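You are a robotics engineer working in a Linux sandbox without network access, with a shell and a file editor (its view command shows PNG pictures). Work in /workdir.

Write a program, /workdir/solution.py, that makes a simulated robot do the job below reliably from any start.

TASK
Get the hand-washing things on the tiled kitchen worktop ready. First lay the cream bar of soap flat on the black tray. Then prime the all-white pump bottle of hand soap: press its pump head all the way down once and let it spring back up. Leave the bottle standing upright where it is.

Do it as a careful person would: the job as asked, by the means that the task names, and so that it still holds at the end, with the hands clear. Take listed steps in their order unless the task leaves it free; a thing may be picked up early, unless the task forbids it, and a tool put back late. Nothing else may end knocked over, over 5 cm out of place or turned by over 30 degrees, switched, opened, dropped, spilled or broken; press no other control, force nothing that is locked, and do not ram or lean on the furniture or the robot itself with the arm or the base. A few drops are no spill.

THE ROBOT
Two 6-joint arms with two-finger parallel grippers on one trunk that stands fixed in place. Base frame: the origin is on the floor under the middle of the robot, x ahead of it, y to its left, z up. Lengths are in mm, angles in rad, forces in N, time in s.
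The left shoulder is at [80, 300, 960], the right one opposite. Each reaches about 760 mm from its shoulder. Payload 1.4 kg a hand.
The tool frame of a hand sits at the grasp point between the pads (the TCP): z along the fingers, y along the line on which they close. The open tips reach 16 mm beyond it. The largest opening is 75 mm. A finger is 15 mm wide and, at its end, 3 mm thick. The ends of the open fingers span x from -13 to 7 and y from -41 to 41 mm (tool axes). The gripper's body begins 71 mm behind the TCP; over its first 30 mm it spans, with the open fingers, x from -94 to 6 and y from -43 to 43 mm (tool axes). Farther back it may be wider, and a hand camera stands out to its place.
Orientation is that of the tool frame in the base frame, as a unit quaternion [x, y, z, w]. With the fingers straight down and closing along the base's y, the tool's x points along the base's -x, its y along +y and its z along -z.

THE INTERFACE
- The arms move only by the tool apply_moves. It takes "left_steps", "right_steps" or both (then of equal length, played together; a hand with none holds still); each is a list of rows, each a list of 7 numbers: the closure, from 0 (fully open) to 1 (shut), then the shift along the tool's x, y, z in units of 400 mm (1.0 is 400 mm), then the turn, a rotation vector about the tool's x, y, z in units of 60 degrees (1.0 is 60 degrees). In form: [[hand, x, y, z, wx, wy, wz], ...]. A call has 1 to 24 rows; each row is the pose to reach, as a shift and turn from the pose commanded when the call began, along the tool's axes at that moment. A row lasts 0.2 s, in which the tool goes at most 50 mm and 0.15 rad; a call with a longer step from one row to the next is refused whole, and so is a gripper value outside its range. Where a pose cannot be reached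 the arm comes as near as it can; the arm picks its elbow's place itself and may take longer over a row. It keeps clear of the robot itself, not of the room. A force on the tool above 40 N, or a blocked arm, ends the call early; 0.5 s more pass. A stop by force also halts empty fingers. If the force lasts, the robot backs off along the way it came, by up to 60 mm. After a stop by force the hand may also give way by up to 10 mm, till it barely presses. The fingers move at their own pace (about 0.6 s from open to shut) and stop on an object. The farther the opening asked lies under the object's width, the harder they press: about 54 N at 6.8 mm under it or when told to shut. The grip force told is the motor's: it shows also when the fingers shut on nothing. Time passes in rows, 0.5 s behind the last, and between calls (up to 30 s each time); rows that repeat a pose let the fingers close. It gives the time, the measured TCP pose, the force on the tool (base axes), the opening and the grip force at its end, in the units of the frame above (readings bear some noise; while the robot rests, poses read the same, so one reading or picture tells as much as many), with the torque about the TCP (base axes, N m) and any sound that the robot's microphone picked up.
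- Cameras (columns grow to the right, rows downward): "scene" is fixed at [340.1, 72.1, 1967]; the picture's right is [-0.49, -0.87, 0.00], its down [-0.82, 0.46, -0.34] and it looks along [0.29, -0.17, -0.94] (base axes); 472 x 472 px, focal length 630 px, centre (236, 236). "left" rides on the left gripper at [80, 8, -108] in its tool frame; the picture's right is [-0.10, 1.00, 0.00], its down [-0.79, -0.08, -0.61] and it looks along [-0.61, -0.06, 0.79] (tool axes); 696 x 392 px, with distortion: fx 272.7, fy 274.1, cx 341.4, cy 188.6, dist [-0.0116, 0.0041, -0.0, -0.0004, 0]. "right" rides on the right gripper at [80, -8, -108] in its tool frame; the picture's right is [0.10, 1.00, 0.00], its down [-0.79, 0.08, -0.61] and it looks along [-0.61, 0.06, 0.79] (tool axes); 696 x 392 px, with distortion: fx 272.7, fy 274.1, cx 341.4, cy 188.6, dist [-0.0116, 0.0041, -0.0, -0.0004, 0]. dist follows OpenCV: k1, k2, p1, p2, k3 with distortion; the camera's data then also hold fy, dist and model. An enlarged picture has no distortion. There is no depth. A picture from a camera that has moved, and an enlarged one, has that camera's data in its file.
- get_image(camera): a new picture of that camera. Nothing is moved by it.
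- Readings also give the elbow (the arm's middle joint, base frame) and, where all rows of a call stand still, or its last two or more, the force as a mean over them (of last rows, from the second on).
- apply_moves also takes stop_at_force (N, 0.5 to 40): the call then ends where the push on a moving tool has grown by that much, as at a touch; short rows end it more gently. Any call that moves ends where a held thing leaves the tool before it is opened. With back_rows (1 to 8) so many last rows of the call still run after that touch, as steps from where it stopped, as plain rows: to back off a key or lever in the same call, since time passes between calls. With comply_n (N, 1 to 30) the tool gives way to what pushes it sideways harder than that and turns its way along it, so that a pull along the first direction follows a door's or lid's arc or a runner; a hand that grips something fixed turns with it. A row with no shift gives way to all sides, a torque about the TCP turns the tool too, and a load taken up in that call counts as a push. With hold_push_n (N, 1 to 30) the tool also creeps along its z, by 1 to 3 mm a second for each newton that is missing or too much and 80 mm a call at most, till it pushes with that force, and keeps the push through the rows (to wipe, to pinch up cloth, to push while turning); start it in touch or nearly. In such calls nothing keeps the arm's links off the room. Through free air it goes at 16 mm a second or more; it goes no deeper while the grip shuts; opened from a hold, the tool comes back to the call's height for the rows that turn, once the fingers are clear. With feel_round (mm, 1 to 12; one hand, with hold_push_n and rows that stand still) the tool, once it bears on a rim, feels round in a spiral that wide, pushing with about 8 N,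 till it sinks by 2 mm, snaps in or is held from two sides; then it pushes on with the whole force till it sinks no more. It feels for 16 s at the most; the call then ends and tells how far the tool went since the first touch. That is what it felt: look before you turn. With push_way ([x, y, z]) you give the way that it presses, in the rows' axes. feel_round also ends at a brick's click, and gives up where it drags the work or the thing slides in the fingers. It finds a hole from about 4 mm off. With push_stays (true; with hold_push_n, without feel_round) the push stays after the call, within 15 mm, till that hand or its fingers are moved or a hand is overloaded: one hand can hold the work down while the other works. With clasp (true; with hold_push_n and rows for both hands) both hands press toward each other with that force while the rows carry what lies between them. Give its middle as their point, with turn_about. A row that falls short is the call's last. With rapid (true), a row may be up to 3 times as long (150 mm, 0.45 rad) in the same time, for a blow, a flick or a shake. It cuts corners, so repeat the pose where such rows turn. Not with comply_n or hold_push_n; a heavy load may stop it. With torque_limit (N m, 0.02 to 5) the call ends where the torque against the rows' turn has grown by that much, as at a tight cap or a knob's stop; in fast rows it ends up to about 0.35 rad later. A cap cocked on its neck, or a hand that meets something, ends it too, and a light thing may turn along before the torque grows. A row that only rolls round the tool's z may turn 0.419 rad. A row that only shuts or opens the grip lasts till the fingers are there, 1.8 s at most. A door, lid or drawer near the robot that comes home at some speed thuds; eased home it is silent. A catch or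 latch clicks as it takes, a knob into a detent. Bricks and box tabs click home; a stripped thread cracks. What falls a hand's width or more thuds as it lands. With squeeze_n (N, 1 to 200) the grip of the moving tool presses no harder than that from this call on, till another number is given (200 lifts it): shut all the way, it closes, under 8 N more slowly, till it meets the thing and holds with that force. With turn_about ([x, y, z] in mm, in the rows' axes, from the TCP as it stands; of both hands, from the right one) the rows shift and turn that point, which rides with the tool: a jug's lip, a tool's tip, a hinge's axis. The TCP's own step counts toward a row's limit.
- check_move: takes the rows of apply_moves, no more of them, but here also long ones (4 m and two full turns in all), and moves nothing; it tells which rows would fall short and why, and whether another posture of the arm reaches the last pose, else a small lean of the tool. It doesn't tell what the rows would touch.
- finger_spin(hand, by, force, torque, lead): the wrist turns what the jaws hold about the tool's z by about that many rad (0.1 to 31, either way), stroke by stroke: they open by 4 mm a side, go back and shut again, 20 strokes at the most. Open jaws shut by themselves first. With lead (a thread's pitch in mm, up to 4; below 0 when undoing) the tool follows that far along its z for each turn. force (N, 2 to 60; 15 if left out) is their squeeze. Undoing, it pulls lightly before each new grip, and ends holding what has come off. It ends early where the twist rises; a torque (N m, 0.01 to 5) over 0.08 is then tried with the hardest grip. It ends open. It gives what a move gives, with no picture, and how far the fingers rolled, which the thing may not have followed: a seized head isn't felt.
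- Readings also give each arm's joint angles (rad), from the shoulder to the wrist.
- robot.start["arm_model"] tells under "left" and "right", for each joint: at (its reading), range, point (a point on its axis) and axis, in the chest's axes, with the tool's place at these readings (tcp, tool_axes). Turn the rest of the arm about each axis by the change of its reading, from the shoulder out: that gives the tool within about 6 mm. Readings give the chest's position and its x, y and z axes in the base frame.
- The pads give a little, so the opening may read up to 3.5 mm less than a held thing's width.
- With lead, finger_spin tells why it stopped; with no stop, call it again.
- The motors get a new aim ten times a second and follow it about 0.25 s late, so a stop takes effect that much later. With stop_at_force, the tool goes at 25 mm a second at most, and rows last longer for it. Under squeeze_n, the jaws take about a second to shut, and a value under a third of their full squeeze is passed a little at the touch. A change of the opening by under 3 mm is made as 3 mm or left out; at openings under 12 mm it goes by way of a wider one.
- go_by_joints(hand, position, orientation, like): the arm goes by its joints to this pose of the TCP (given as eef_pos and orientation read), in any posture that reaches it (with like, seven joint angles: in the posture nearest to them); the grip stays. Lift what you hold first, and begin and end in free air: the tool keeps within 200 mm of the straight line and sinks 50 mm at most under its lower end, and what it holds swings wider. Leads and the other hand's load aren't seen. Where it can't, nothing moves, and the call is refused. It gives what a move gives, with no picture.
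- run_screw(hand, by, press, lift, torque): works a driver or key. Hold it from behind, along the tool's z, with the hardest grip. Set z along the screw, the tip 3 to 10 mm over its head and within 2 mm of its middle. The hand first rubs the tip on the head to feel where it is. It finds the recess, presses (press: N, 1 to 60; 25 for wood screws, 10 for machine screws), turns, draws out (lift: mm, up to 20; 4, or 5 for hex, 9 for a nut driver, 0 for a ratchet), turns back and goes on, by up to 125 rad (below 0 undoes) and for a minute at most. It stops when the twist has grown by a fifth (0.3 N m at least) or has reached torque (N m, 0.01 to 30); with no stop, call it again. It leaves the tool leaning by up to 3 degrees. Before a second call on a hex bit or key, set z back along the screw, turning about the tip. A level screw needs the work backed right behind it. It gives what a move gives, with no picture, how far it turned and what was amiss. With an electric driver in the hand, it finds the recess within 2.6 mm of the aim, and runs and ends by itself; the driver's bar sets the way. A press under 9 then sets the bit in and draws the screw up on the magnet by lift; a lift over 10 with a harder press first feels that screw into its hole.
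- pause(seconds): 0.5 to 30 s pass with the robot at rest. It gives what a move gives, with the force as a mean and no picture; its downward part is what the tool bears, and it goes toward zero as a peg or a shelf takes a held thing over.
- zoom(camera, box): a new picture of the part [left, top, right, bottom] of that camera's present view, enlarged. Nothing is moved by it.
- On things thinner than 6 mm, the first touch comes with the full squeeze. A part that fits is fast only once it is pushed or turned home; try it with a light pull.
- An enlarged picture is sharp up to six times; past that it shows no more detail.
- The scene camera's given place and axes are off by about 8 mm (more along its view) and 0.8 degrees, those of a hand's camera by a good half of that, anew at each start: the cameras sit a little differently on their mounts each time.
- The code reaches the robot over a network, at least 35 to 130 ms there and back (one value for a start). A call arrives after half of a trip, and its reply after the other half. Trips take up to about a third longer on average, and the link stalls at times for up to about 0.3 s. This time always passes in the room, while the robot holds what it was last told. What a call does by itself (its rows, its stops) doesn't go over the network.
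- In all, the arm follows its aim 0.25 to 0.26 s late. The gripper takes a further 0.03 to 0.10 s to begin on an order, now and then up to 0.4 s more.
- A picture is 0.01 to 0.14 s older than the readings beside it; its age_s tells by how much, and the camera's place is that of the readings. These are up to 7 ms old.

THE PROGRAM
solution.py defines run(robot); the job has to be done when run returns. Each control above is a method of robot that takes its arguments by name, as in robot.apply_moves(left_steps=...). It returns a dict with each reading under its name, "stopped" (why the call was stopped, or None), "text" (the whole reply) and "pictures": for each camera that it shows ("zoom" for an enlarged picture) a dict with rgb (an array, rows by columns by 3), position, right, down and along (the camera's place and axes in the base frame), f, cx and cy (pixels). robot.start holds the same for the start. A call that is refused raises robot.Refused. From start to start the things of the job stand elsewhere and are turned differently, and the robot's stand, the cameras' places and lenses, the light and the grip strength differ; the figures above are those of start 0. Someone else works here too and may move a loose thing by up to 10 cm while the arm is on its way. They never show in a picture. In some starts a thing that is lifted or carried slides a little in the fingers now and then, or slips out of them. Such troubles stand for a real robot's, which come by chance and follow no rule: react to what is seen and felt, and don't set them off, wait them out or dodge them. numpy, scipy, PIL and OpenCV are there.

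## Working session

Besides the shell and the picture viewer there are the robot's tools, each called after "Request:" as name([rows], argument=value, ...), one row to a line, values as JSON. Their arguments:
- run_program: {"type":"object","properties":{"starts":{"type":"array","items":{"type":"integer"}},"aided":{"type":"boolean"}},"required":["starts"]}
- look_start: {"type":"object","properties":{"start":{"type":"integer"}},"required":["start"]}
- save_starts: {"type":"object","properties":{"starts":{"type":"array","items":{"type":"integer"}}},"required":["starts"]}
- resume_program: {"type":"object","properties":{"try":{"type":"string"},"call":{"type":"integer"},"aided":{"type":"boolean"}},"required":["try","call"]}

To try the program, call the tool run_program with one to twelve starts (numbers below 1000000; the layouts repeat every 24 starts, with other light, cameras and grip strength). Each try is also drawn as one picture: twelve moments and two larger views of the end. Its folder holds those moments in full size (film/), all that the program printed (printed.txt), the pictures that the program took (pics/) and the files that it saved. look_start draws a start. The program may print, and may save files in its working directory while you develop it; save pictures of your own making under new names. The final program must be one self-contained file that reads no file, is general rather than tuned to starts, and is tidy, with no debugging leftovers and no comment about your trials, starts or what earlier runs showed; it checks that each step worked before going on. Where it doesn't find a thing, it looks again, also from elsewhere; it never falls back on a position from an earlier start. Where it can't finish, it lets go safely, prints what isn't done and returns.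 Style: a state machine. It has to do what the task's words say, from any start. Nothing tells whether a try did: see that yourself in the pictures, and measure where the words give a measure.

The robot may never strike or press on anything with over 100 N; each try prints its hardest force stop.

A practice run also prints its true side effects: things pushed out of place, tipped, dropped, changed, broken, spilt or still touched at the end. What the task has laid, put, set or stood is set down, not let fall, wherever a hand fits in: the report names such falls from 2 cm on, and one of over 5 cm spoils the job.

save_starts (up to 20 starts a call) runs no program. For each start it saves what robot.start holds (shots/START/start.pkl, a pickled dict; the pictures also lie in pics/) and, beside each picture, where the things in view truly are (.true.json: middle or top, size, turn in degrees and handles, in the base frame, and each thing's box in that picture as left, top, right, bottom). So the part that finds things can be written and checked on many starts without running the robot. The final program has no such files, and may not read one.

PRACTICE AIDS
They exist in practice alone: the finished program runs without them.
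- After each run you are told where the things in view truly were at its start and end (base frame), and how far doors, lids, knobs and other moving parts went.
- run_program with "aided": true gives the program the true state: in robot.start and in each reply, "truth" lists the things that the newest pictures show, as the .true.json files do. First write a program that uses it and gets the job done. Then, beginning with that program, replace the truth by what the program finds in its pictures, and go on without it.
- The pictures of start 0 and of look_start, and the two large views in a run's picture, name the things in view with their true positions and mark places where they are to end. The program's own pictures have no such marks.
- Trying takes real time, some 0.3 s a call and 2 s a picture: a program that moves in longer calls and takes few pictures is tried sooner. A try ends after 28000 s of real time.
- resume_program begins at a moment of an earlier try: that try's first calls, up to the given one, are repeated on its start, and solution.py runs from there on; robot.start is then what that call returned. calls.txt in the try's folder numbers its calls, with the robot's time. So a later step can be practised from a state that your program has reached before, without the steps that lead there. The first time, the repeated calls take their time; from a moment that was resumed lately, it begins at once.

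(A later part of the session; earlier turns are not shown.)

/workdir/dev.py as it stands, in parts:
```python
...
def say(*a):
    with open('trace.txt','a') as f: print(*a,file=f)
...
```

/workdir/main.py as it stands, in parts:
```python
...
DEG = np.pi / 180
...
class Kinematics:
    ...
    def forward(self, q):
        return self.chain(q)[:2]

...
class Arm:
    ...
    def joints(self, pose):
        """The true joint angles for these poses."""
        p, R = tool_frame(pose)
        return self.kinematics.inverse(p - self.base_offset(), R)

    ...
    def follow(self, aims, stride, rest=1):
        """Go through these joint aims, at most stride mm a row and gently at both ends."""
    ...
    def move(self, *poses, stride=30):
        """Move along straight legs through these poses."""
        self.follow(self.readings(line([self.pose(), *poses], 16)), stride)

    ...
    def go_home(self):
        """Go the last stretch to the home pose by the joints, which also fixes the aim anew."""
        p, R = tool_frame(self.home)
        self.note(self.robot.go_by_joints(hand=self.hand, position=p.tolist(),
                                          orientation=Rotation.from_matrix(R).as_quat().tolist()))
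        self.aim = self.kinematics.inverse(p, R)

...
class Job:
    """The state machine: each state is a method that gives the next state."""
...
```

```bash
cd /workdir && cat > solution.py <<'E'
import sys
sys.path.insert(0,'/workdir')
import dev,pickle
from main import *
def exp(robot):
    J=Job(robot); a=J.arms[0]; K=a.kinematics
    rows = [[0, 0, 0, -rise / 400, 0, 0, 0] for rise in (20, 40, 60, 80)]
    robot.apply_moves(left_steps=rows, right_steps=rows); a.go_home(); out=[]
    for z,tilt in ((1075,84),(1000,50)):
        a.move(np.array([620,300,z,0,tilt*DEG,0]))
        for bend in (0.6,0.45,0.38,0.32,0.27,0.22,0.17,0.12):
            def q_at(zz):
                r=np.arange(600,860,.1); P=np.c_[r,0*r+300,0*r+zz,0*r,0*r+tilt*DEG,0*r]; q=a.joints(P)
                return q[np.abs(q[:,2]-K.STRAIGHT-bend).argmin()]
            o=[]
            for dz in (0,0,20,20,0,0):
                q=q_at(z+dz)
                try: a.follow(np.linspace(a.aim,q,5),10); s=''
                except Trouble: s='!'
                e=K.forward(a.q)[0]-K.forward(q)[0]; o.append('%3.0f,%3.0f e%4.1f%s'%(e[0],e[2],(a.q-q)[2]/DEG,s))
            dev.say(tilt,bend,' | '.join(o))
        try: a.move(np.array([560,300,z,0,tilt*DEG,0]))
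        except Trouble as e: dev.say(e)
        dev.say('back',K.forward(a.q)[0]-K.forward(a.aim)[0]); a.go_home()
def run(robot):
    dev.run(robot,exp)
E
```

```text
(no output)
```

Request:
run_program(starts=[0,3], aided=true)

```text
start 0: the program ran to its end; ended at 147 s after 104 calls; force stops 0; side effects: none; picture: runs/017_start0/film.png
truly, at the start (base frame, mm): bar of soap middle [654.0, 75.0, 892.0], turned -56.0 degrees; tea tray top [729.0, -204.0, 885.0], turned 86.0 degrees; hand soap pump middle [732.0, -162.0, 1050.0], slid to -0.0 (shut 0.0, open 13.0); left burner knob middle [507.0, -430.0, 780.0], turned to -0.0 degrees (shut 0.0, open 150.0); rear burner knob middle [507.0, -430.0, 700.0], turned to 0.0 degrees (shut 0.0, open 150.0); lacquer tray middle [729.0, -204.0, 889.0], turned 86.0 degrees; hand soap bottle middle [732.0, -154.0, 957.0], turned -3.0 degrees; chopstick drawer middle [702.0, -61.0, 767.0], slid to 0.0 (shut 0.0, open 400.0); right sink cupboard door middle [523.0, 448.0, 505.0], turned to 0.0 degrees (shut 0.0, open 100.0); fish grill drawer middle [602.0, -655.0, 704.0], slid to 0.0 (shut 0.0, open 320.0)
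truly, at the end (base frame, mm): bar of soap middle [654.0, 75.0, 892.0], turned -56.0 degrees; tea tray top [729.0, -204.0, 885.0], turned 86.0 degrees; hand soap pump middle [732.0, -162.0, 1050.0], slid to -0.0 (shut 0.0, open 13.0); left burner knob middle [507.0, -430.0, 780.0], turned to -0.0 degrees (shut 0.0, open 150.0); rear burner knob middle [507.0, -430.0, 700.0], turned to 0.0 degrees (shut 0.0, open 150.0); lacquer tray middle [729.0, -204.0, 889.0], turned 86.0 degrees; hand soap bottle middle [732.0, -154.0, 957.0], turned -3.0 degrees; chopstick drawer middle [702.0, -61.0, 767.0], slid to 0.0 (shut 0.0, open 400.0)
truly, parts that move: hand soap pump slides from 0 (shut) to 13 (open) mm: -0 at the start, -0 to -0 on the way, -0 at the end; left burner knob turns from 0 (shut) to 150 (open) degrees: -0 at the start, -0 to -0 on the way, -0 at the end; rear burner knob turns from 0 (shut) to 150 (open) degrees: 0 at the start, 0 to 0 on the way, 0 at the end; chopstick drawer slides from 0 (shut) to 400 (open) mm: 0 at the start, 0 to 0 on the way, 0 at the end; right sink cupboard door turns from 0 (shut) to 100 (open) degrees: 0 at the start, 0 to 0 on the way, 0 at the end; fish grill drawer slides from 0 (shut) to 320 (open) mm: 0 at the start, 0 to 0 on the way, 0 at the end

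start 3: the program ran to its end; ended at 152 s after 104 calls; force stops 0; side effects: none; picture: runs/017_start3/film.png
truly, at the start (base frame, mm): bar of soap middle [633.0, 73.0, 892.0], turned 159.0 degrees; tea tray top [655.0, -214.0, 885.0], turned -99.0 degrees; hand soap pump middle [648.0, -255.0, 1050.0], slid to -0.0 (shut 0.0, open 13.0); left burner knob middle [507.0, -430.0, 780.0], turned to 0.0 degrees (shut 0.0, open 150.0); rear burner knob middle [507.0, -430.0, 700.0], turned to -0.0 degrees (shut 0.0, open 150.0); hand soap bottle middle [647.0, -263.0, 957.0], turned 171.0 degrees; lacquer tray middle [655.0, -214.0, 889.0], turned -99.0 degrees; chopstick drawer middle [702.0, -61.0, 767.0], slid to 0.0 (shut 0.0, open 400.0); right sink cupboard door middle [523.0, 448.0, 505.0], turned to 0.0 degrees (shut 0.0, open 100.0); fish grill drawer middle [602.0, -655.0, 704.0], slid to 0.0 (shut 0.0, open 320.0)
truly, at the end (base frame, mm): bar of soap middle [633.0, 73.0, 892.0], turned 159.0 degrees; tea tray top [655.0, -214.0, 885.0], turned -99.0 degrees; hand soap pump middle [648.0, -255.0, 1050.0], slid to -0.0 (shut 0.0, open 13.0); left burner knob middle [507.0, -430.0, 780.0], turned to 0.0 degrees (shut 0.0, open 150.0); hand soap bottle middle [647.0, -263.0, 957.0], turned 171.0 degrees; lacquer tray middle [655.0, -214.0, 889.0], turned -99.0 degrees; rear burner knob middle [507.0, -430.0, 700.0], turned to -0.0 degrees (shut 0.0, open 150.0); chopstick drawer middle [702.0, -61.0, 767.0], slid to 0.0 (shut 0.0, open 400.0)
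truly, parts that move: hand soap pump slides from 0 (shut) to 13 (open) mm: -0 at the start, -0 to -0 on the way, -0 at the end; left burner knob turns from 0 (shut) to 150 (open) degrees: 0 at the start, 0 to 0 on the way, 0 at the end; rear burner knob turns from 0 (shut) to 150 (open) degrees: -0 at the start, -0 to -0 on the way, -0 at the end; chopstick drawer slides from 0 (shut) to 400 (open) mm: 0 at the start, 0 to 0 on the way, 0 at the end; right sink cupboard door turns from 0 (shut) to 100 (open) degrees: 0 at the start, 0 to 0 on the way, 0 at the end; fish grill drawer slides from 0 (shut) to 320 (open) mm: 0 at the start, 0 to 0 on the way, 0 at the end
```

```bash
cd /workdir && grep -hv STOP runs/017_start*/trace.txt
```

```text
84 0.6  -3,  7 e 1.5 |  -3,  8 e 1.4 |   3,-13 e 0.4 |   3,-13 e 0.4 |  -2,  8 e-0.3 |  -2,  8 e-0.3
84 0.45  -0,  7 e 0.2 |  -0,  7 e 0.2 |   2,-12 e 1.1 |   2,-12 e 1.1 |  -2,  3 e 0.7 |  -2,  3 e 0.7
84 0.38  -2,  7 e 1.8 |  -2,  7 e 1.8 |   1,-15 e 3.1 |   1,-15 e 3.1 |  -2,  2 e 1.8 |  -2,  2 e 1.8
84 0.32  -2,  8 e 2.6 |  -2,  7 e 2.6 |   1, -8 e 0.6 |   1, -7 e 0.6 |  -2, 10 e 0.3 |  -2, 10 e 0.3
84 0.27  -1,  5 e 1.4 |  -1,  5 e 1.3 |   2,-12 e 1.2 |   2,-11 e 0.8 |  -2,  5 e 1.2 |  -2,  5 e 1.2
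84 0.22  -1,  8 e 1.6 |  -1,  9 e 1.6 |   2,-13 e 1.2 |   2,-13 e 1.2 |  -3, 11 e 0.5 |  -3, 11 e 0.5
84 0.17  -2,  6 e 3.0 |  -2,  6 e 3.0 |   3,-11 e 0.5 |   3,-10 e 0.6 |   0, -5 e-0.7 |   0, -5 e-0.7
84 0.12  -1,  0 e 2.2 |  -1,  0 e 2.2 |   0,-10 e 3.9 |   0,-10 e 3.9 |  -1,  5 e 1.9 |  -1,  5 e 1.9
back [5.3 0.5 3.2]
50 0.6  -0,  4 e-0.3 |  -0,  4 e-0.3 |   3, -6 e-0.1 |   3, -6 e-0.1 |  -3,  8 e 0.3 |  -3,  8 e 0.3
50 0.45  -0,  5 e 0.7 |  -0,  5 e 0.7 |   3, -8 e-0.5 |   3, -8 e-0.5 |  -3,  5 e-0.1 |  -3,  4 e-0.1
50 0.38   0,  5 e-0.3 |   0,  5 e-0.3 |   1,-12 e 0.4 |   1,-11 e 0.4 |  -3,  6 e 0.4 |  -3,  6 e 0.4
50 0.32   1,  6 e-1.0 |   1,  6 e-1.0 |   2, -5 e-0.9 |   2, -5 e-0.8 |  -2,  7 e 0.1 |  -2,  6 e 0.2
50 0.27  -1,  6 e 1.6 |  -1,  5 e 1.5 |   2, -9 e-0.1 |   2, -9 e-0.2 |  -0,  7 e-1.7 |  -0,  6 e-1.7
50 0.22  -1,  5 e 0.7 |  -0,  5 e 0.4 |   0,-11 e 0.7 |   0,-11 e 0.7 |   0,  4 e-0.9 |   0,  4 e-0.9
50 0.17  -0,  6 e 0.3 |  -0,  6 e 0.3 |   1, -8 e-2.8 |   1, -9 e-2.7 |  -1, -2 e 0.1 |  -1, -2 e 0.1
50 0.12  -1,  4 e 1.7 |  -1,  4 e 1.6 |   2,-10 e-0.2 |   2,-10 e-0.2 |  -4,  5 e 1.1 |  -4,  5 e 1.1
back [3.8 0.3 0.9]
84 0.6  -2,  7 e 0.9 |  -2,  7 e 0.9 |   3,-17 e 0.4 |   3,-17 e 0.4 |  -3,  8 e 0.3 |  -3,  8 e 0.3
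84 0.45  -2,  7 e 0.8 |  -2,  7 e 0.8 |   2,-10 e 0.8 |   2,-10 e 0.8 |  -4,  8 e 0.7 |  -3,  7 e 0.7
84 0.38  -2,  7 e 1.2 |  -2,  7 e 1.2 |   3,-17 e 1.1 |   3,-17 e 1.1 |  -3,  8 e 0.4 |  -3,  7 e 0.4
84 0.32  -1,  6 e 0.2 |  -1,  6 e 0.2 |   3,-13 e 0.6 |   3,-13 e 0.6 |  -2,  8 e-0.3 |  -3,  7 e-0.3
84 0.27  -1,  7 e 0.3 |  -1,  7 e 0.3 |   2,-14 e 0.4 |   2,-14 e 0.4 |  -2,  9 e-0.3 |  -2,  9 e-0.3
84 0.22  -1,  7 e-0.7 |  -1,  8 e-0.7 |   3,-13 e-0.7 |   3,-13 e-0.8 |  -1,  6 e-1.5 |  -1,  6 e-1.5
84 0.17  -1,  7 e 0.1 |  -1,  7 e 0.1 |   2,-10 e-1.1 |   2,-10 e-1.1 |  -1,  5 e 0.5 |  -1,  5 e 0.5
84 0.12  -2,  5 e 3.2 |  -2,  5 e 3.2 |   1, -6 e-0.5 |   1, -6 e-0.6 |  -2,  7 e-0.8 |  -2,  7 e-0.8
back [ 0.9  0.3 -1.6]
50 0.6  -0,  5 e 0.8 |  -0,  5 e 0.8 |   2,-13 e 0.7 |   2,-13 e 0.7 |  -3,  6 e 0.7 |  -3,  5 e 0.7
50 0.45   0,  6 e 0.3 |   0,  6 e 0.3 |   1, -8 e 0.7 |   1, -8 e 0.7 |  -3,  8 e 0.4 |  -3,  8 e 0.4
50 0.38  -0,  6 e 0.8 |  -0,  6 e 0.8 |   2,-13 e 0.6 |   2,-13 e 0.6 |  -2,  7 e 0.9 |  -2,  7 e 0.9
50 0.32  -1,  6 e 1.3 |  -1,  6 e 1.3 |   2,-13 e 0.4 |   2,-13 e 0.3 |  -3,  8 e-0.0 |  -3,  8 e-0.0
50 0.27  -2,  4 e 1.5 |  -2,  4 e 1.4 |   1,-14 e 1.4 |   1,-14 e 1.4 |  -2,  8 e-0.2 |  -2,  8 e-0.2
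50 0.22  -1,  4 e 0.9 |  -1,  4 e 0.9 |   3, -9 e 1.3 |   3, -9 e 1.3 |  -3,  4 e 2.7 |  -3,  4 e 2.7
50 0.17  -1,  6 e 2.6 |  -1,  6 e 2.6 |   1, -7 e 1.2 |   1, -7 e 1.2 |  -1,  6 e 0.3 |  -1,  6 e 0.3
50 0.12  -2,  5 e 3.1 |  -2,  5 e 3.1 |   1, -5 e 0.3 |   1, -5 e 0.3 |  -3, 10 e 1.6 |  -3, 10 e 1.6
back [ 1.3  0.9 -3.5]
```

```bash
cd /workdir && ls && cat build.sh && wc -l parts/*.py && cat parts/p1*.py
```

```text
__pycache__
build.sh
dev.py
kin.py
main.py
parts
pics
reg.py
runs
shots
solution.py
start0
tools
view
xp.py
cd /workdir && cat parts/p*.py > main.py
  193 parts/p1_base.py
  264 parts/p2_vision.py
  130 parts/p3_tiles.py
  180 parts/p4_arm.py
  362 parts/p5_plan.py
  258 parts/p6_job.py
 1387 total
"""Lay the bar of soap flat on the tray, then prime the pump bottle with one full stroke.

Places are kept in the frame of the overhead camera. Each arm is tied to that frame by
finding the worktop's tile pattern in its own camera. Lengths are in mm, angles in rad.
"""
import copy
import itertools
from dataclasses import dataclass

import cv2
import numpy as np
from scipy.optimize import least_squares, minimize
from scipy.spatial.transform import Rotation

DEG = np.pi / 180
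UP = np.array([0.0, 0.0, 1.0])

# The worktop and the things on it.
TOP = 880.0
FRONT = 520.0
BACK = 1000.0
SOAP_HALF = np.array([37.5, 24.0])
SOAP_HEIGHT = 24.0
SOAP_CORNER = 10.0
TRAY_HALF = np.array([150.0, 100.0])
TRAY_CORNER = 18.0
TRAY_FLOOR = TOP + 5
TRAY_RIM = TOP + 18
TRAY_WALL = 6.0
BOTTLE_HALF = np.array([25.0, 25.0])
BOTTLE_HEIGHT = 120.0
PUMP_HEIGHT = 172.0
PUMP_RADIUS = 11.5
SPOUT = 45.0
PUMP_STROKE = 13.0
HEAD = TRAY_FLOOR + PUMP_HEIGHT

# The arm: links from the shoulder to the wrist, and places in the tool frame.
LINKS = np.array([[0.0, 0.0, 264.0], [-60.0, 0.0, 245.0], [0.0, 0.0, 74.0]])
SHOULDER = np.array([20.0, 0.0, 0.0])
WRIST_TO_TCP = np.array([44.0, 0.0, 166.0])
STIFFNESS = np.array([80e3, 80e3, 80e3, 10e3, 10e3, 10e3])  # N mm / rad
TIP = np.array([3.0, 0.0, 16.0])
OPENING = 75.0


class Trouble(Exception):
    """A step did not work out."""


# ---------------------------------------------------------------- geometry

def turn(axis, angle):
    """Rotation matrices about the x (0), y (1) or z (2) axis."""
    angle = np.asarray(angle, float)
    i, j = (axis + 1) % 3, (axis + 2) % 3
    R = np.zeros(angle.shape + (3, 3))
    R[..., axis, axis] = 1
    R[..., i, i] = R[..., j, j] = np.cos(angle)
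    R[..., j, i] = np.sin(angle)
    R[..., i, j] = -np.sin(angle)
    return R


def apply(R, v):
    return np.einsum('...ij,...j->...i', R, v)


def transposed(R):
    return np.swapaxes(R, -1, -2)


def matrix(rotvec):
    rotvec = np.asarray(rotvec, float)
    return Rotation.from_rotvec(rotvec.reshape(-1, 3)).as_matrix().reshape(rotvec.shape + (3,))


def rotvec(R):
    return Rotation.from_matrix(R.reshape(-1, 3, 3)).as_rotvec().reshape(R.shape[:-1])


def attitude(heading, tilt, roll=0.0):
    """Tool axes for fingers that lean by tilt from straight down toward heading."""
    return turn(2, heading) @ turn(1, np.pi - np.asarray(tilt)) @ turn(2, roll)


def level(heading):
    """The level unit vector with this heading."""
    heading = np.asarray(heading, float)
    return np.stack([np.cos(heading), np.sin(heading), 0 * heading], -1)


def half_turns(angle):
    """The angle less whole half turns, between -90 and 90 degrees."""
    return (angle + np.pi / 2) % np.pi - np.pi / 2


def combinations(*values):
    """All combinations of the values, as one flat array for each."""
    return [a.ravel() for a in np.meshgrid(*values, indexing='ij')]


def local(place, points):
    """Level coordinates of points along and across a thing at place = (x, y, yaw)."""
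    place = np.asarray(place, float)
    d = points[..., :2] - place[..., :2]
    c, s = np.cos(place[..., 2]), np.sin(place[..., 2])
    return np.stack([c * d[..., 0] + s * d[..., 1], c * d[..., 1] - s * d[..., 0]], -1)


def placed(place, points):
    """Points given relative to a thing at place = (x, y, yaw), in the base frame."""
    place = np.asarray(place, float)
    return apply(turn(2, place[..., 2]), points) + place * [1, 1, 0]


def outside(uv, half, corner):
    """Signed distance from a rectangle with rounded corners."""
    d = np.abs(uv) - half + corner
    return np.linalg.norm(np.maximum(d, 0), axis=-1) + np.minimum(d.max(-1), 0) - corner


def outline(half, corner, z=0.0, steps=4):
    """Corner points of a level rectangle with rounded corners."""
    arcs = []
    for k, sign in enumerate(([1, 1], [-1, 1], [-1, -1], [1, -1])):
        arc = corner * level((k + np.linspace(0, 1, steps)) * np.pi / 2)
        arcs.append(arc + np.r_[(half - corner) * sign, z])
    return np.concatenate(arcs)


class Kinematics:
    """Closed-form model of one arm; all joint angles are zero when it points straight up."""
    JOINTS = [0, 1, 3, 4, 5, 6]
    ZERO = np.array([0, 0, 0, 0, np.pi / 2, 0])
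    STRAIGHT = np.arctan2(-LINKS[1, 0], LINKS[1, 2])

    def __init__(self, start, hand):
        model = start['arm_model'][hand]
        mirror = np.sign(model['axis'][0][2])
        self.sign = np.array([mirror, 1, 1, 1, mirror, mirror])
        self.base = np.r_[model['point'][0][:2], model['point'][1][2]] + start['chest position']
        ends = [self.angles(end) for end in np.transpose(model['range'])]
        self.low, self.high = np.min(ends, 0), np.max(ends, 0)
        self.low[2] = self.STRAIGHT

    def angles(self, readings):
        return (np.asarray(readings)[self.JOINTS] - self.ZERO) * self.sign

    def chain(self, q):
        """Tool place and axes, and a point on each joint's axis with its direction."""
        yaw = turn(2, q[..., 0])
        points = [np.broadcast_to(self.base, q.shape[:-1] + (3,)), self.base + yaw @ SHOULDER]
        for link, pitch in zip(LINKS, np.moveaxis(np.cumsum(q[..., 1:4], -1), -1, 0)):
            frame = yaw @ turn(1, pitch)
            points.append(points[-1] + frame @ link)
        R = frame @ turn(0, q[..., 4]) @ turn(2, q[..., 5])
        axes = [yaw[..., 2]] + 3 * [yaw[..., 1]] + [frame[..., 0], R[..., 2]]
        return points[-1] + R @ WRIST_TO_TCP, R, np.stack(points + points[-1:], -2), np.stack(axes, -2)

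    def forward(self, q):
        return self.chain(q)[:2]

    def jacobian(self, q, point=np.zeros(3)):
        p, R, points, axes = self.chain(q)
        lever = (p + R @ point)[..., None, :] - points
        return transposed(np.concatenate([np.cross(axes, lever), axes], -1))

    def inverse(self, p, R):
        """Joint angles for a tool pose, with the elbow up; straight where it is too far."""
        wrist = p - R @ WRIST_TO_TCP - self.base
        yaw = np.arctan2(wrist[..., 1], wrist[..., 0])
        M = turn(2, -yaw) @ R
        pitch = np.arctan2(M[..., 0, 2], M[..., 2, 2]) % (2 * np.pi)
        swing = -np.arcsin(np.clip(M[..., 1, 2], -1, 1))
        roll = np.arctan2(M[..., 1, 0], M[..., 1, 1])
        out = np.hypot(wrist[..., 0], wrist[..., 1]) - SHOULDER[0] - LINKS[2, 2] * np.sin(pitch)
        rise = wrist[..., 2] - LINKS[2, 2] * np.cos(pitch)
        upper, fore = np.linalg.norm(LINKS[:2], axis=1)
        bend = np.arccos(np.clip((out ** 2 + rise ** 2 - upper ** 2 - fore ** 2) / (2 * upper * fore), -1, 1))
        shoulder = np.arctan2(out, rise) - np.arctan2(fore * np.sin(bend), upper + fore * np.cos(bend))
        elbow = bend + self.STRAIGHT
        return np.stack([yaw, shoulder, elbow, pitch - shoulder - elbow, swing, roll], -1)

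    def slack(self, q):
        """How far the joints are from their limits and the elbow from straight."""
        return np.minimum(q - self.low, self.high - q).min(-1)

    def bearing(self, p):
        return np.arctan2(p[..., 1] - self.base[1], p[..., 0] - self.base[0])

    def distance(self, p):
        return np.linalg.norm(p[..., :2] - self.base[:2], axis=-1)
```

```bash
cd /workdir && cat parts/p2*.py
```

```text
# ---------------------------------------------------------------- pictures

def blur(image, sigma):
    return cv2.GaussianBlur(image, (0, 0), sigma)


def sample(image, uv):
    """The image's values at these pixel places."""
    flat = np.reshape(uv, (-1, 2)).astype(np.float32)
    maps = np.resize(flat, (-(-len(flat) // 256), 256, 2))
    values = cv2.remap(image, maps, None, cv2.INTER_LINEAR, borderMode=cv2.BORDER_REPLICATE)
    return values.reshape((-1,) + image.shape[2:])[:len(flat)].reshape(uv.shape[:-1] + image.shape[2:])


class View:
    """A picture with its camera. Its tones are brightness, blueness and redness, as logarithms."""

    def __init__(self, picture):
        r, g, b = np.moveaxis(np.log(picture['rgb'].astype(np.float32) + 12), -1, 0)
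        self.tones = np.dstack([(r + g) / 2, b - (r + g) / 2, r - g])
        self.size = np.array(r.shape[::-1])
        self.p = np.array(picture['position'], float)
        self.R = Rotation.from_matrix(np.c_[picture['right'], picture['down'], picture['along']]).as_matrix()
        self.focal = np.array([picture['f'], picture.get('fy', picture['f'])])
        self.centre = np.array([picture['cx'], picture['cy']]) - 0.5
        self.k1, self.k2 = picture.get('dist', (0, 0))[:2]

    def moved(self, p, R):
        view = copy.copy(self)
        view.p, view.R = p, R
        return view

    def stretch(self, xy):
        r2 = np.minimum((xy ** 2).sum(-1, keepdims=True), 4)
        return 1 + self.k1 * r2 + self.k2 * r2 ** 2

    def project(self, points):
        d = (points - self.p) @ self.R
        xy = d[..., :2] / np.maximum(d[..., 2:], 1)
        return xy * self.stretch(xy) * self.focal + self.centre

    def ray(self, uv):
        xy = (uv - self.centre) / self.focal
        xy = xy / self.stretch(xy)
        return np.concatenate([xy, np.ones_like(xy[..., :1])], -1) @ self.R.T

    def shows(self, uv):
        return ((uv > 1) & (uv < self.size - 2)).all(-1)

    def scale(self, point):
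        """Pixels to a millimetre at this point."""
        return self.focal[0] / np.linalg.norm(point - self.p)

    def plan(self, points):
        """The tones at these points, and which of them are in view."""
        uv = self.project(points)
        return sample(self.tones, uv), self.shows(uv)


def ground(step, z):
    """A grid over the part of the worktop that matters."""
    x, y = np.meshgrid(np.arange(420, 1080, step), np.arange(-560, 440, step), indexing='ij')
    return np.dstack([x, y, np.full(x.shape, z)])


def stencil(half, corner, yaw, step, grow=0.0):
    """The cells of a plan that a rounded rectangle covers, grown by some millimetres."""
    n = int((np.hypot(*half) + 30) / step)
    cells = np.dstack(np.meshgrid(*2 * [np.arange(-n, n + 1) * step], indexing='ij'))
    return (outside(local([0, 0, yaw], cells), half, corner) < grow).astype(np.float32)


def mean_under(image, mask):
    return cv2.filter2D(image, -1, mask / mask.sum(), borderType=cv2.BORDER_REPLICATE)


def peaks(scores, points, yaws, count, apart):
    """The best (score, place) pairs in plans of scores, one plan for each yaw."""
    best, which = np.max(scores, 0), np.argmax(scores, 0)
    best[(points[..., 0] < FRONT) | (points[..., 0] > BACK)] = -np.inf
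    places = []
    for _ in range(count):
        cell = np.unravel_index(best.argmax(), best.shape)
        places.append((best[cell], np.r_[points[cell][:2], yaws[which[cell]]]))
        best[np.linalg.norm(points - points[cell], axis=-1) < apart] = -np.inf
    return places


# ---------------------------------------------------------------- finding things

def block(half, corner, low, high, bevel):
    """The corner points of an upright block with rounded edges."""
    rings = []
    for angle in np.radians([0, 45, 90]):
        inset, rise = bevel * (1 - np.cos(angle)), bevel * (1 - np.sin(angle))
        rings += [outline(half - inset, max(corner - inset, 0), z) for z in (low + rise, high - rise)]
    return np.concatenate(rings)


def drum(radius, low, high):
    return np.concatenate([outline(np.full(2, radius), radius, z, steps=6) for z in (low, high)])


SOAP_SHAPE = [block(SOAP_HALF, SOAP_CORNER, 0, SOAP_HEIGHT, 9)]
TRAY_SHAPE = [outline(TRAY_HALF - 0.8, TRAY_CORNER, TRAY_RIM - TOP - 2)]
BOTTLE_SHAPE = [
    block(BOTTLE_HALF, 7, 0, BOTTLE_HEIGHT, 5),
    drum(13.5, BOTTLE_HEIGHT + 10, BOTTLE_HEIGHT + 24),
    drum(PUMP_RADIUS, PUMP_HEIGHT - 11, PUMP_HEIGHT),
]


def silhouette(view, shape, place, base):
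    """Pixels along the outline of a thing made of convex parts, and their outward normals."""
    hulls = []
    for part in shape:
        corners = view.project(placed(place, part) + base * UP).astype(np.float32)
        corners = cv2.convexHull(corners, clockwise=False)[:, 0]
        sides = np.roll(corners, -1, 0) - corners
        lengths = np.linalg.norm(sides, axis=1) + 1e-6
        hulls.append((corners, sides, lengths, sides[:, ::-1] * [1, -1] / lengths[:, None]))
    points, normals = [], []
    for hull, count in zip(hulls, (96, 32, 32, 32)):
        corners, sides, lengths, outward = hull
        ends = np.cumsum(lengths)
        along = (np.arange(count) + 0.5) / count * ends[-1]
        k = np.searchsorted(ends, along)
        uv = corners[k] + sides[k] * (1 - (ends[k] - along) / lengths[k])[:, None]
        seen = view.shows(uv)
        for other in hulls:
            if other is not hull:
                seen &= ((uv[:, None] - other[0]) * other[3]).sum(-1).max(1) > 0
        points.append(uv[seen])
        normals.append(outward[k][seen])
    return np.concatenate(points), np.concatenate(normals)


def fit_outline(view, shape, guesses, base, merit, spread=(5, 5, 0.1, 0)):
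    """The (x, y, yaw) and base height near the guesses at which the outline has most merit.

    merit(inner, outer) judges the tones on the two sides of the outline. Gives them and the merit.
    """
    spread = np.array(spread, float)
    free = np.flatnonzero(spread)
    scale = view.scale(np.r_[guesses[0][:2], base])
    states = [np.r_[guess, base] for guess in guesses]
    for gap, keep, share in ((3.5, 3, 1.0), (1.2, 1, 0.3)):
        gap = max(gap * scale, 1.3)
        tones = blur(view.tones, gap / 1.5)

        def loss(step, start):
            state = start.copy()
            state[free] += step * spread[free] * share
            uv, normals = silhouette(view, shape, state[:3], state[3])
            if len(uv) < 20:
                return 0.0
            return -np.mean(merit(sample(tones, uv - gap * normals), sample(tones, uv + gap * normals)))

        simplex = np.vstack([np.zeros(len(free)), np.eye(len(free))])
        fits = []
        for state in sorted(states, key=lambda s: loss(simplex[0], s))[:keep]:
            found = minimize(loss, simplex[0], (state,), 'Nelder-Mead',
                             options=dict(initial_simplex=simplex, xatol=0.06, fatol=1))
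            state[free] += found.x * spread[free] * share
            fits.append((found.fun, state))
        least, state = min(fits, key=lambda fit: fit[0])
        states = [state]
    return state[:3], state[3], -least


def contrast(inner, outer):
    """How clearly two sets of tones differ, from 0 to 1."""
    return np.tanh(np.linalg.norm((inner - outer) * [5, 10, 10], axis=-1))


def tray_places(view):
    """Likely places of the tray: a dark rectangle with a bright surround."""
    points = ground(4.0, TRAY_RIM)
    tones, seen = view.plan(points)
    dark = np.where(seen, tones[..., 0] < np.percentile(tones[seen, 0], 85) - 0.85, 0.5).astype(np.float32)
    yaws = np.arange(0, 180, 4) * DEG
    scores = []
    for yaw in yaws:
        core, inner, outer = (stencil(TRAY_HALF, TRAY_CORNER, yaw, 4.0, grow) for grow in (-25, 0, 20))
        scores.append(mean_under(dark, core) + mean_under(dark, inner - core) - 2 * mean_under(dark, outer - inner))
    return peaks(scores, points, yaws, 2, 80)


def fit_tray(view, guess, rise=0):
    """The tray's place near the guess, the height it seems to stand at, and a merit."""
    return fit_outline(view, TRAY_SHAPE, [guess], TOP, lambda inner, outer: np.tanh((outer - inner)[:, 0]),
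                       (5, 5, 0.04, rise))


def tile_tones(view):
    """The usual brightness of the tiles, their usual blueness and that of the white ones."""
    tones = view.tones[::4, ::4].reshape(-1, 3)
    tones = tones[tones[:, 0] > np.percentile(tones[:, 0], 92) - 0.3]
    return np.median(tones[:, 0]), np.median(tones[:, 1]), np.percentile(tones[:, 1], 95)


def soap_places(view):
    """Likely places of the soap: a bright patch of one even colour, as yellow as most tiles."""
    bright, usual, _ = tile_tones(view)
    points = ground(2.0, TOP + SOAP_HEIGHT - 5)
    rows, columns = np.nonzero(view.shows(view.project(points)))
    points = points[rows.min():rows.max() + 1, columns.min():columns.max() + 1]
    tones, seen = view.plan(points)
    tones = blur(tones, 0.8)
    yaws = np.arange(0, 180, 15) * DEG
    scores = []
    for yaw in yaws:
        mask = stencil(SOAP_HALF, SOAP_CORNER, yaw, 2.0, -4)
        mean = mean_under(tones, mask)
        spread = np.sqrt(np.maximum(mean_under(tones ** 2, mask) - mean ** 2, 0))
        odd = np.maximum(np.abs(mean[..., 1] - usual + 0.02) - 0.08, 0) + np.maximum(bright - 0.1 - mean[..., 0], 0) / 3
        scores.append(-(spread @ [0.1, 1, 0.5]) - 0.3 * odd - 0.2 * mean_under(1 - seen.astype(np.float32), mask))
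    return peaks(scores, points, yaws, 2, 50)


def fit_soap(view, guess, base, shift=5.0):
    """The soap's place near the guess, and a merit: one even colour within a clear outline."""
    def merit(inner, outer):
        usual = np.median(inner, 0)
        uneven = np.abs(inner[:, 1] - usual[1]) / 0.1 + 3 * np.maximum(usual[0] - inner[:, 0] - 0.3, 0)
        return contrast(inner, outer) - np.tanh(uneven ** 2)

    steps = [-1, 0, 1]
    guesses = guess + np.transpose(combinations(steps, steps, steps)) * [shift, shift, 0.15]
    place, _, merit = fit_outline(view, SOAP_SHAPE, guesses, base, merit)
    top = np.transpose(combinations(np.arange(-28, 29, 4), np.arange(-15, 16, 3), [base + SOAP_HEIGHT - 2]))
    blue = view.plan(placed(place, top))[0][:, 1]
    return place, merit - 10 * np.percentile(np.abs(blue - np.median(blue)), 80)


def bottle_places(view, tray):
    """Likely places of the bottle: a white upright block, looked for on the tray first."""
    bright, _, white = tile_tones(view)
    tones = blur(view.tones, 0.8)
    whiteness = np.exp(-(np.minimum(tones[..., 1] - white + 0.03, 0) / 0.09) ** 2) * (tones[..., 0] > bright - 0.8)
    points = ground(5.0, TRAY_FLOOR)
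    ring = level(np.arange(10) * np.pi / 5)
    heights = np.linspace(0, BOTTLE_HEIGHT, 6)[:, None, None] * UP

    def white_at(offsets):
        uv = view.project(points[:, :, None] + offsets.reshape(-1, 3))
        return (sample(whiteness.astype(np.float32), uv) * view.shows(uv)).mean(-1)

    on_tray = outside(local(tray, points), TRAY_HALF, TRAY_CORNER) < -25
    score = white_at(heights + 20 * ring) - 0.6 * white_at(heights + 48 * ring) + 0.3 * on_tray
    return peaks([score], points, [0.0], 5, 60)


def fit_bottle(view, guess, base):
    """The bottle's place near the guess, and a merit: whiter or brighter than what lies behind."""
    def merit(inner, outer):
        return np.tanh(np.maximum((inner - outer) @ [1, 4, 0], 0))

    steps = [-6, 0, 6]
    guesses = np.transpose(combinations(steps, steps, np.arange(0, 90, 15) * DEG)) + guess * [1, 1, 0]
    place, _, merit = fit_outline(view, BOTTLE_SHAPE, guesses, base, merit)
    return place, merit
```

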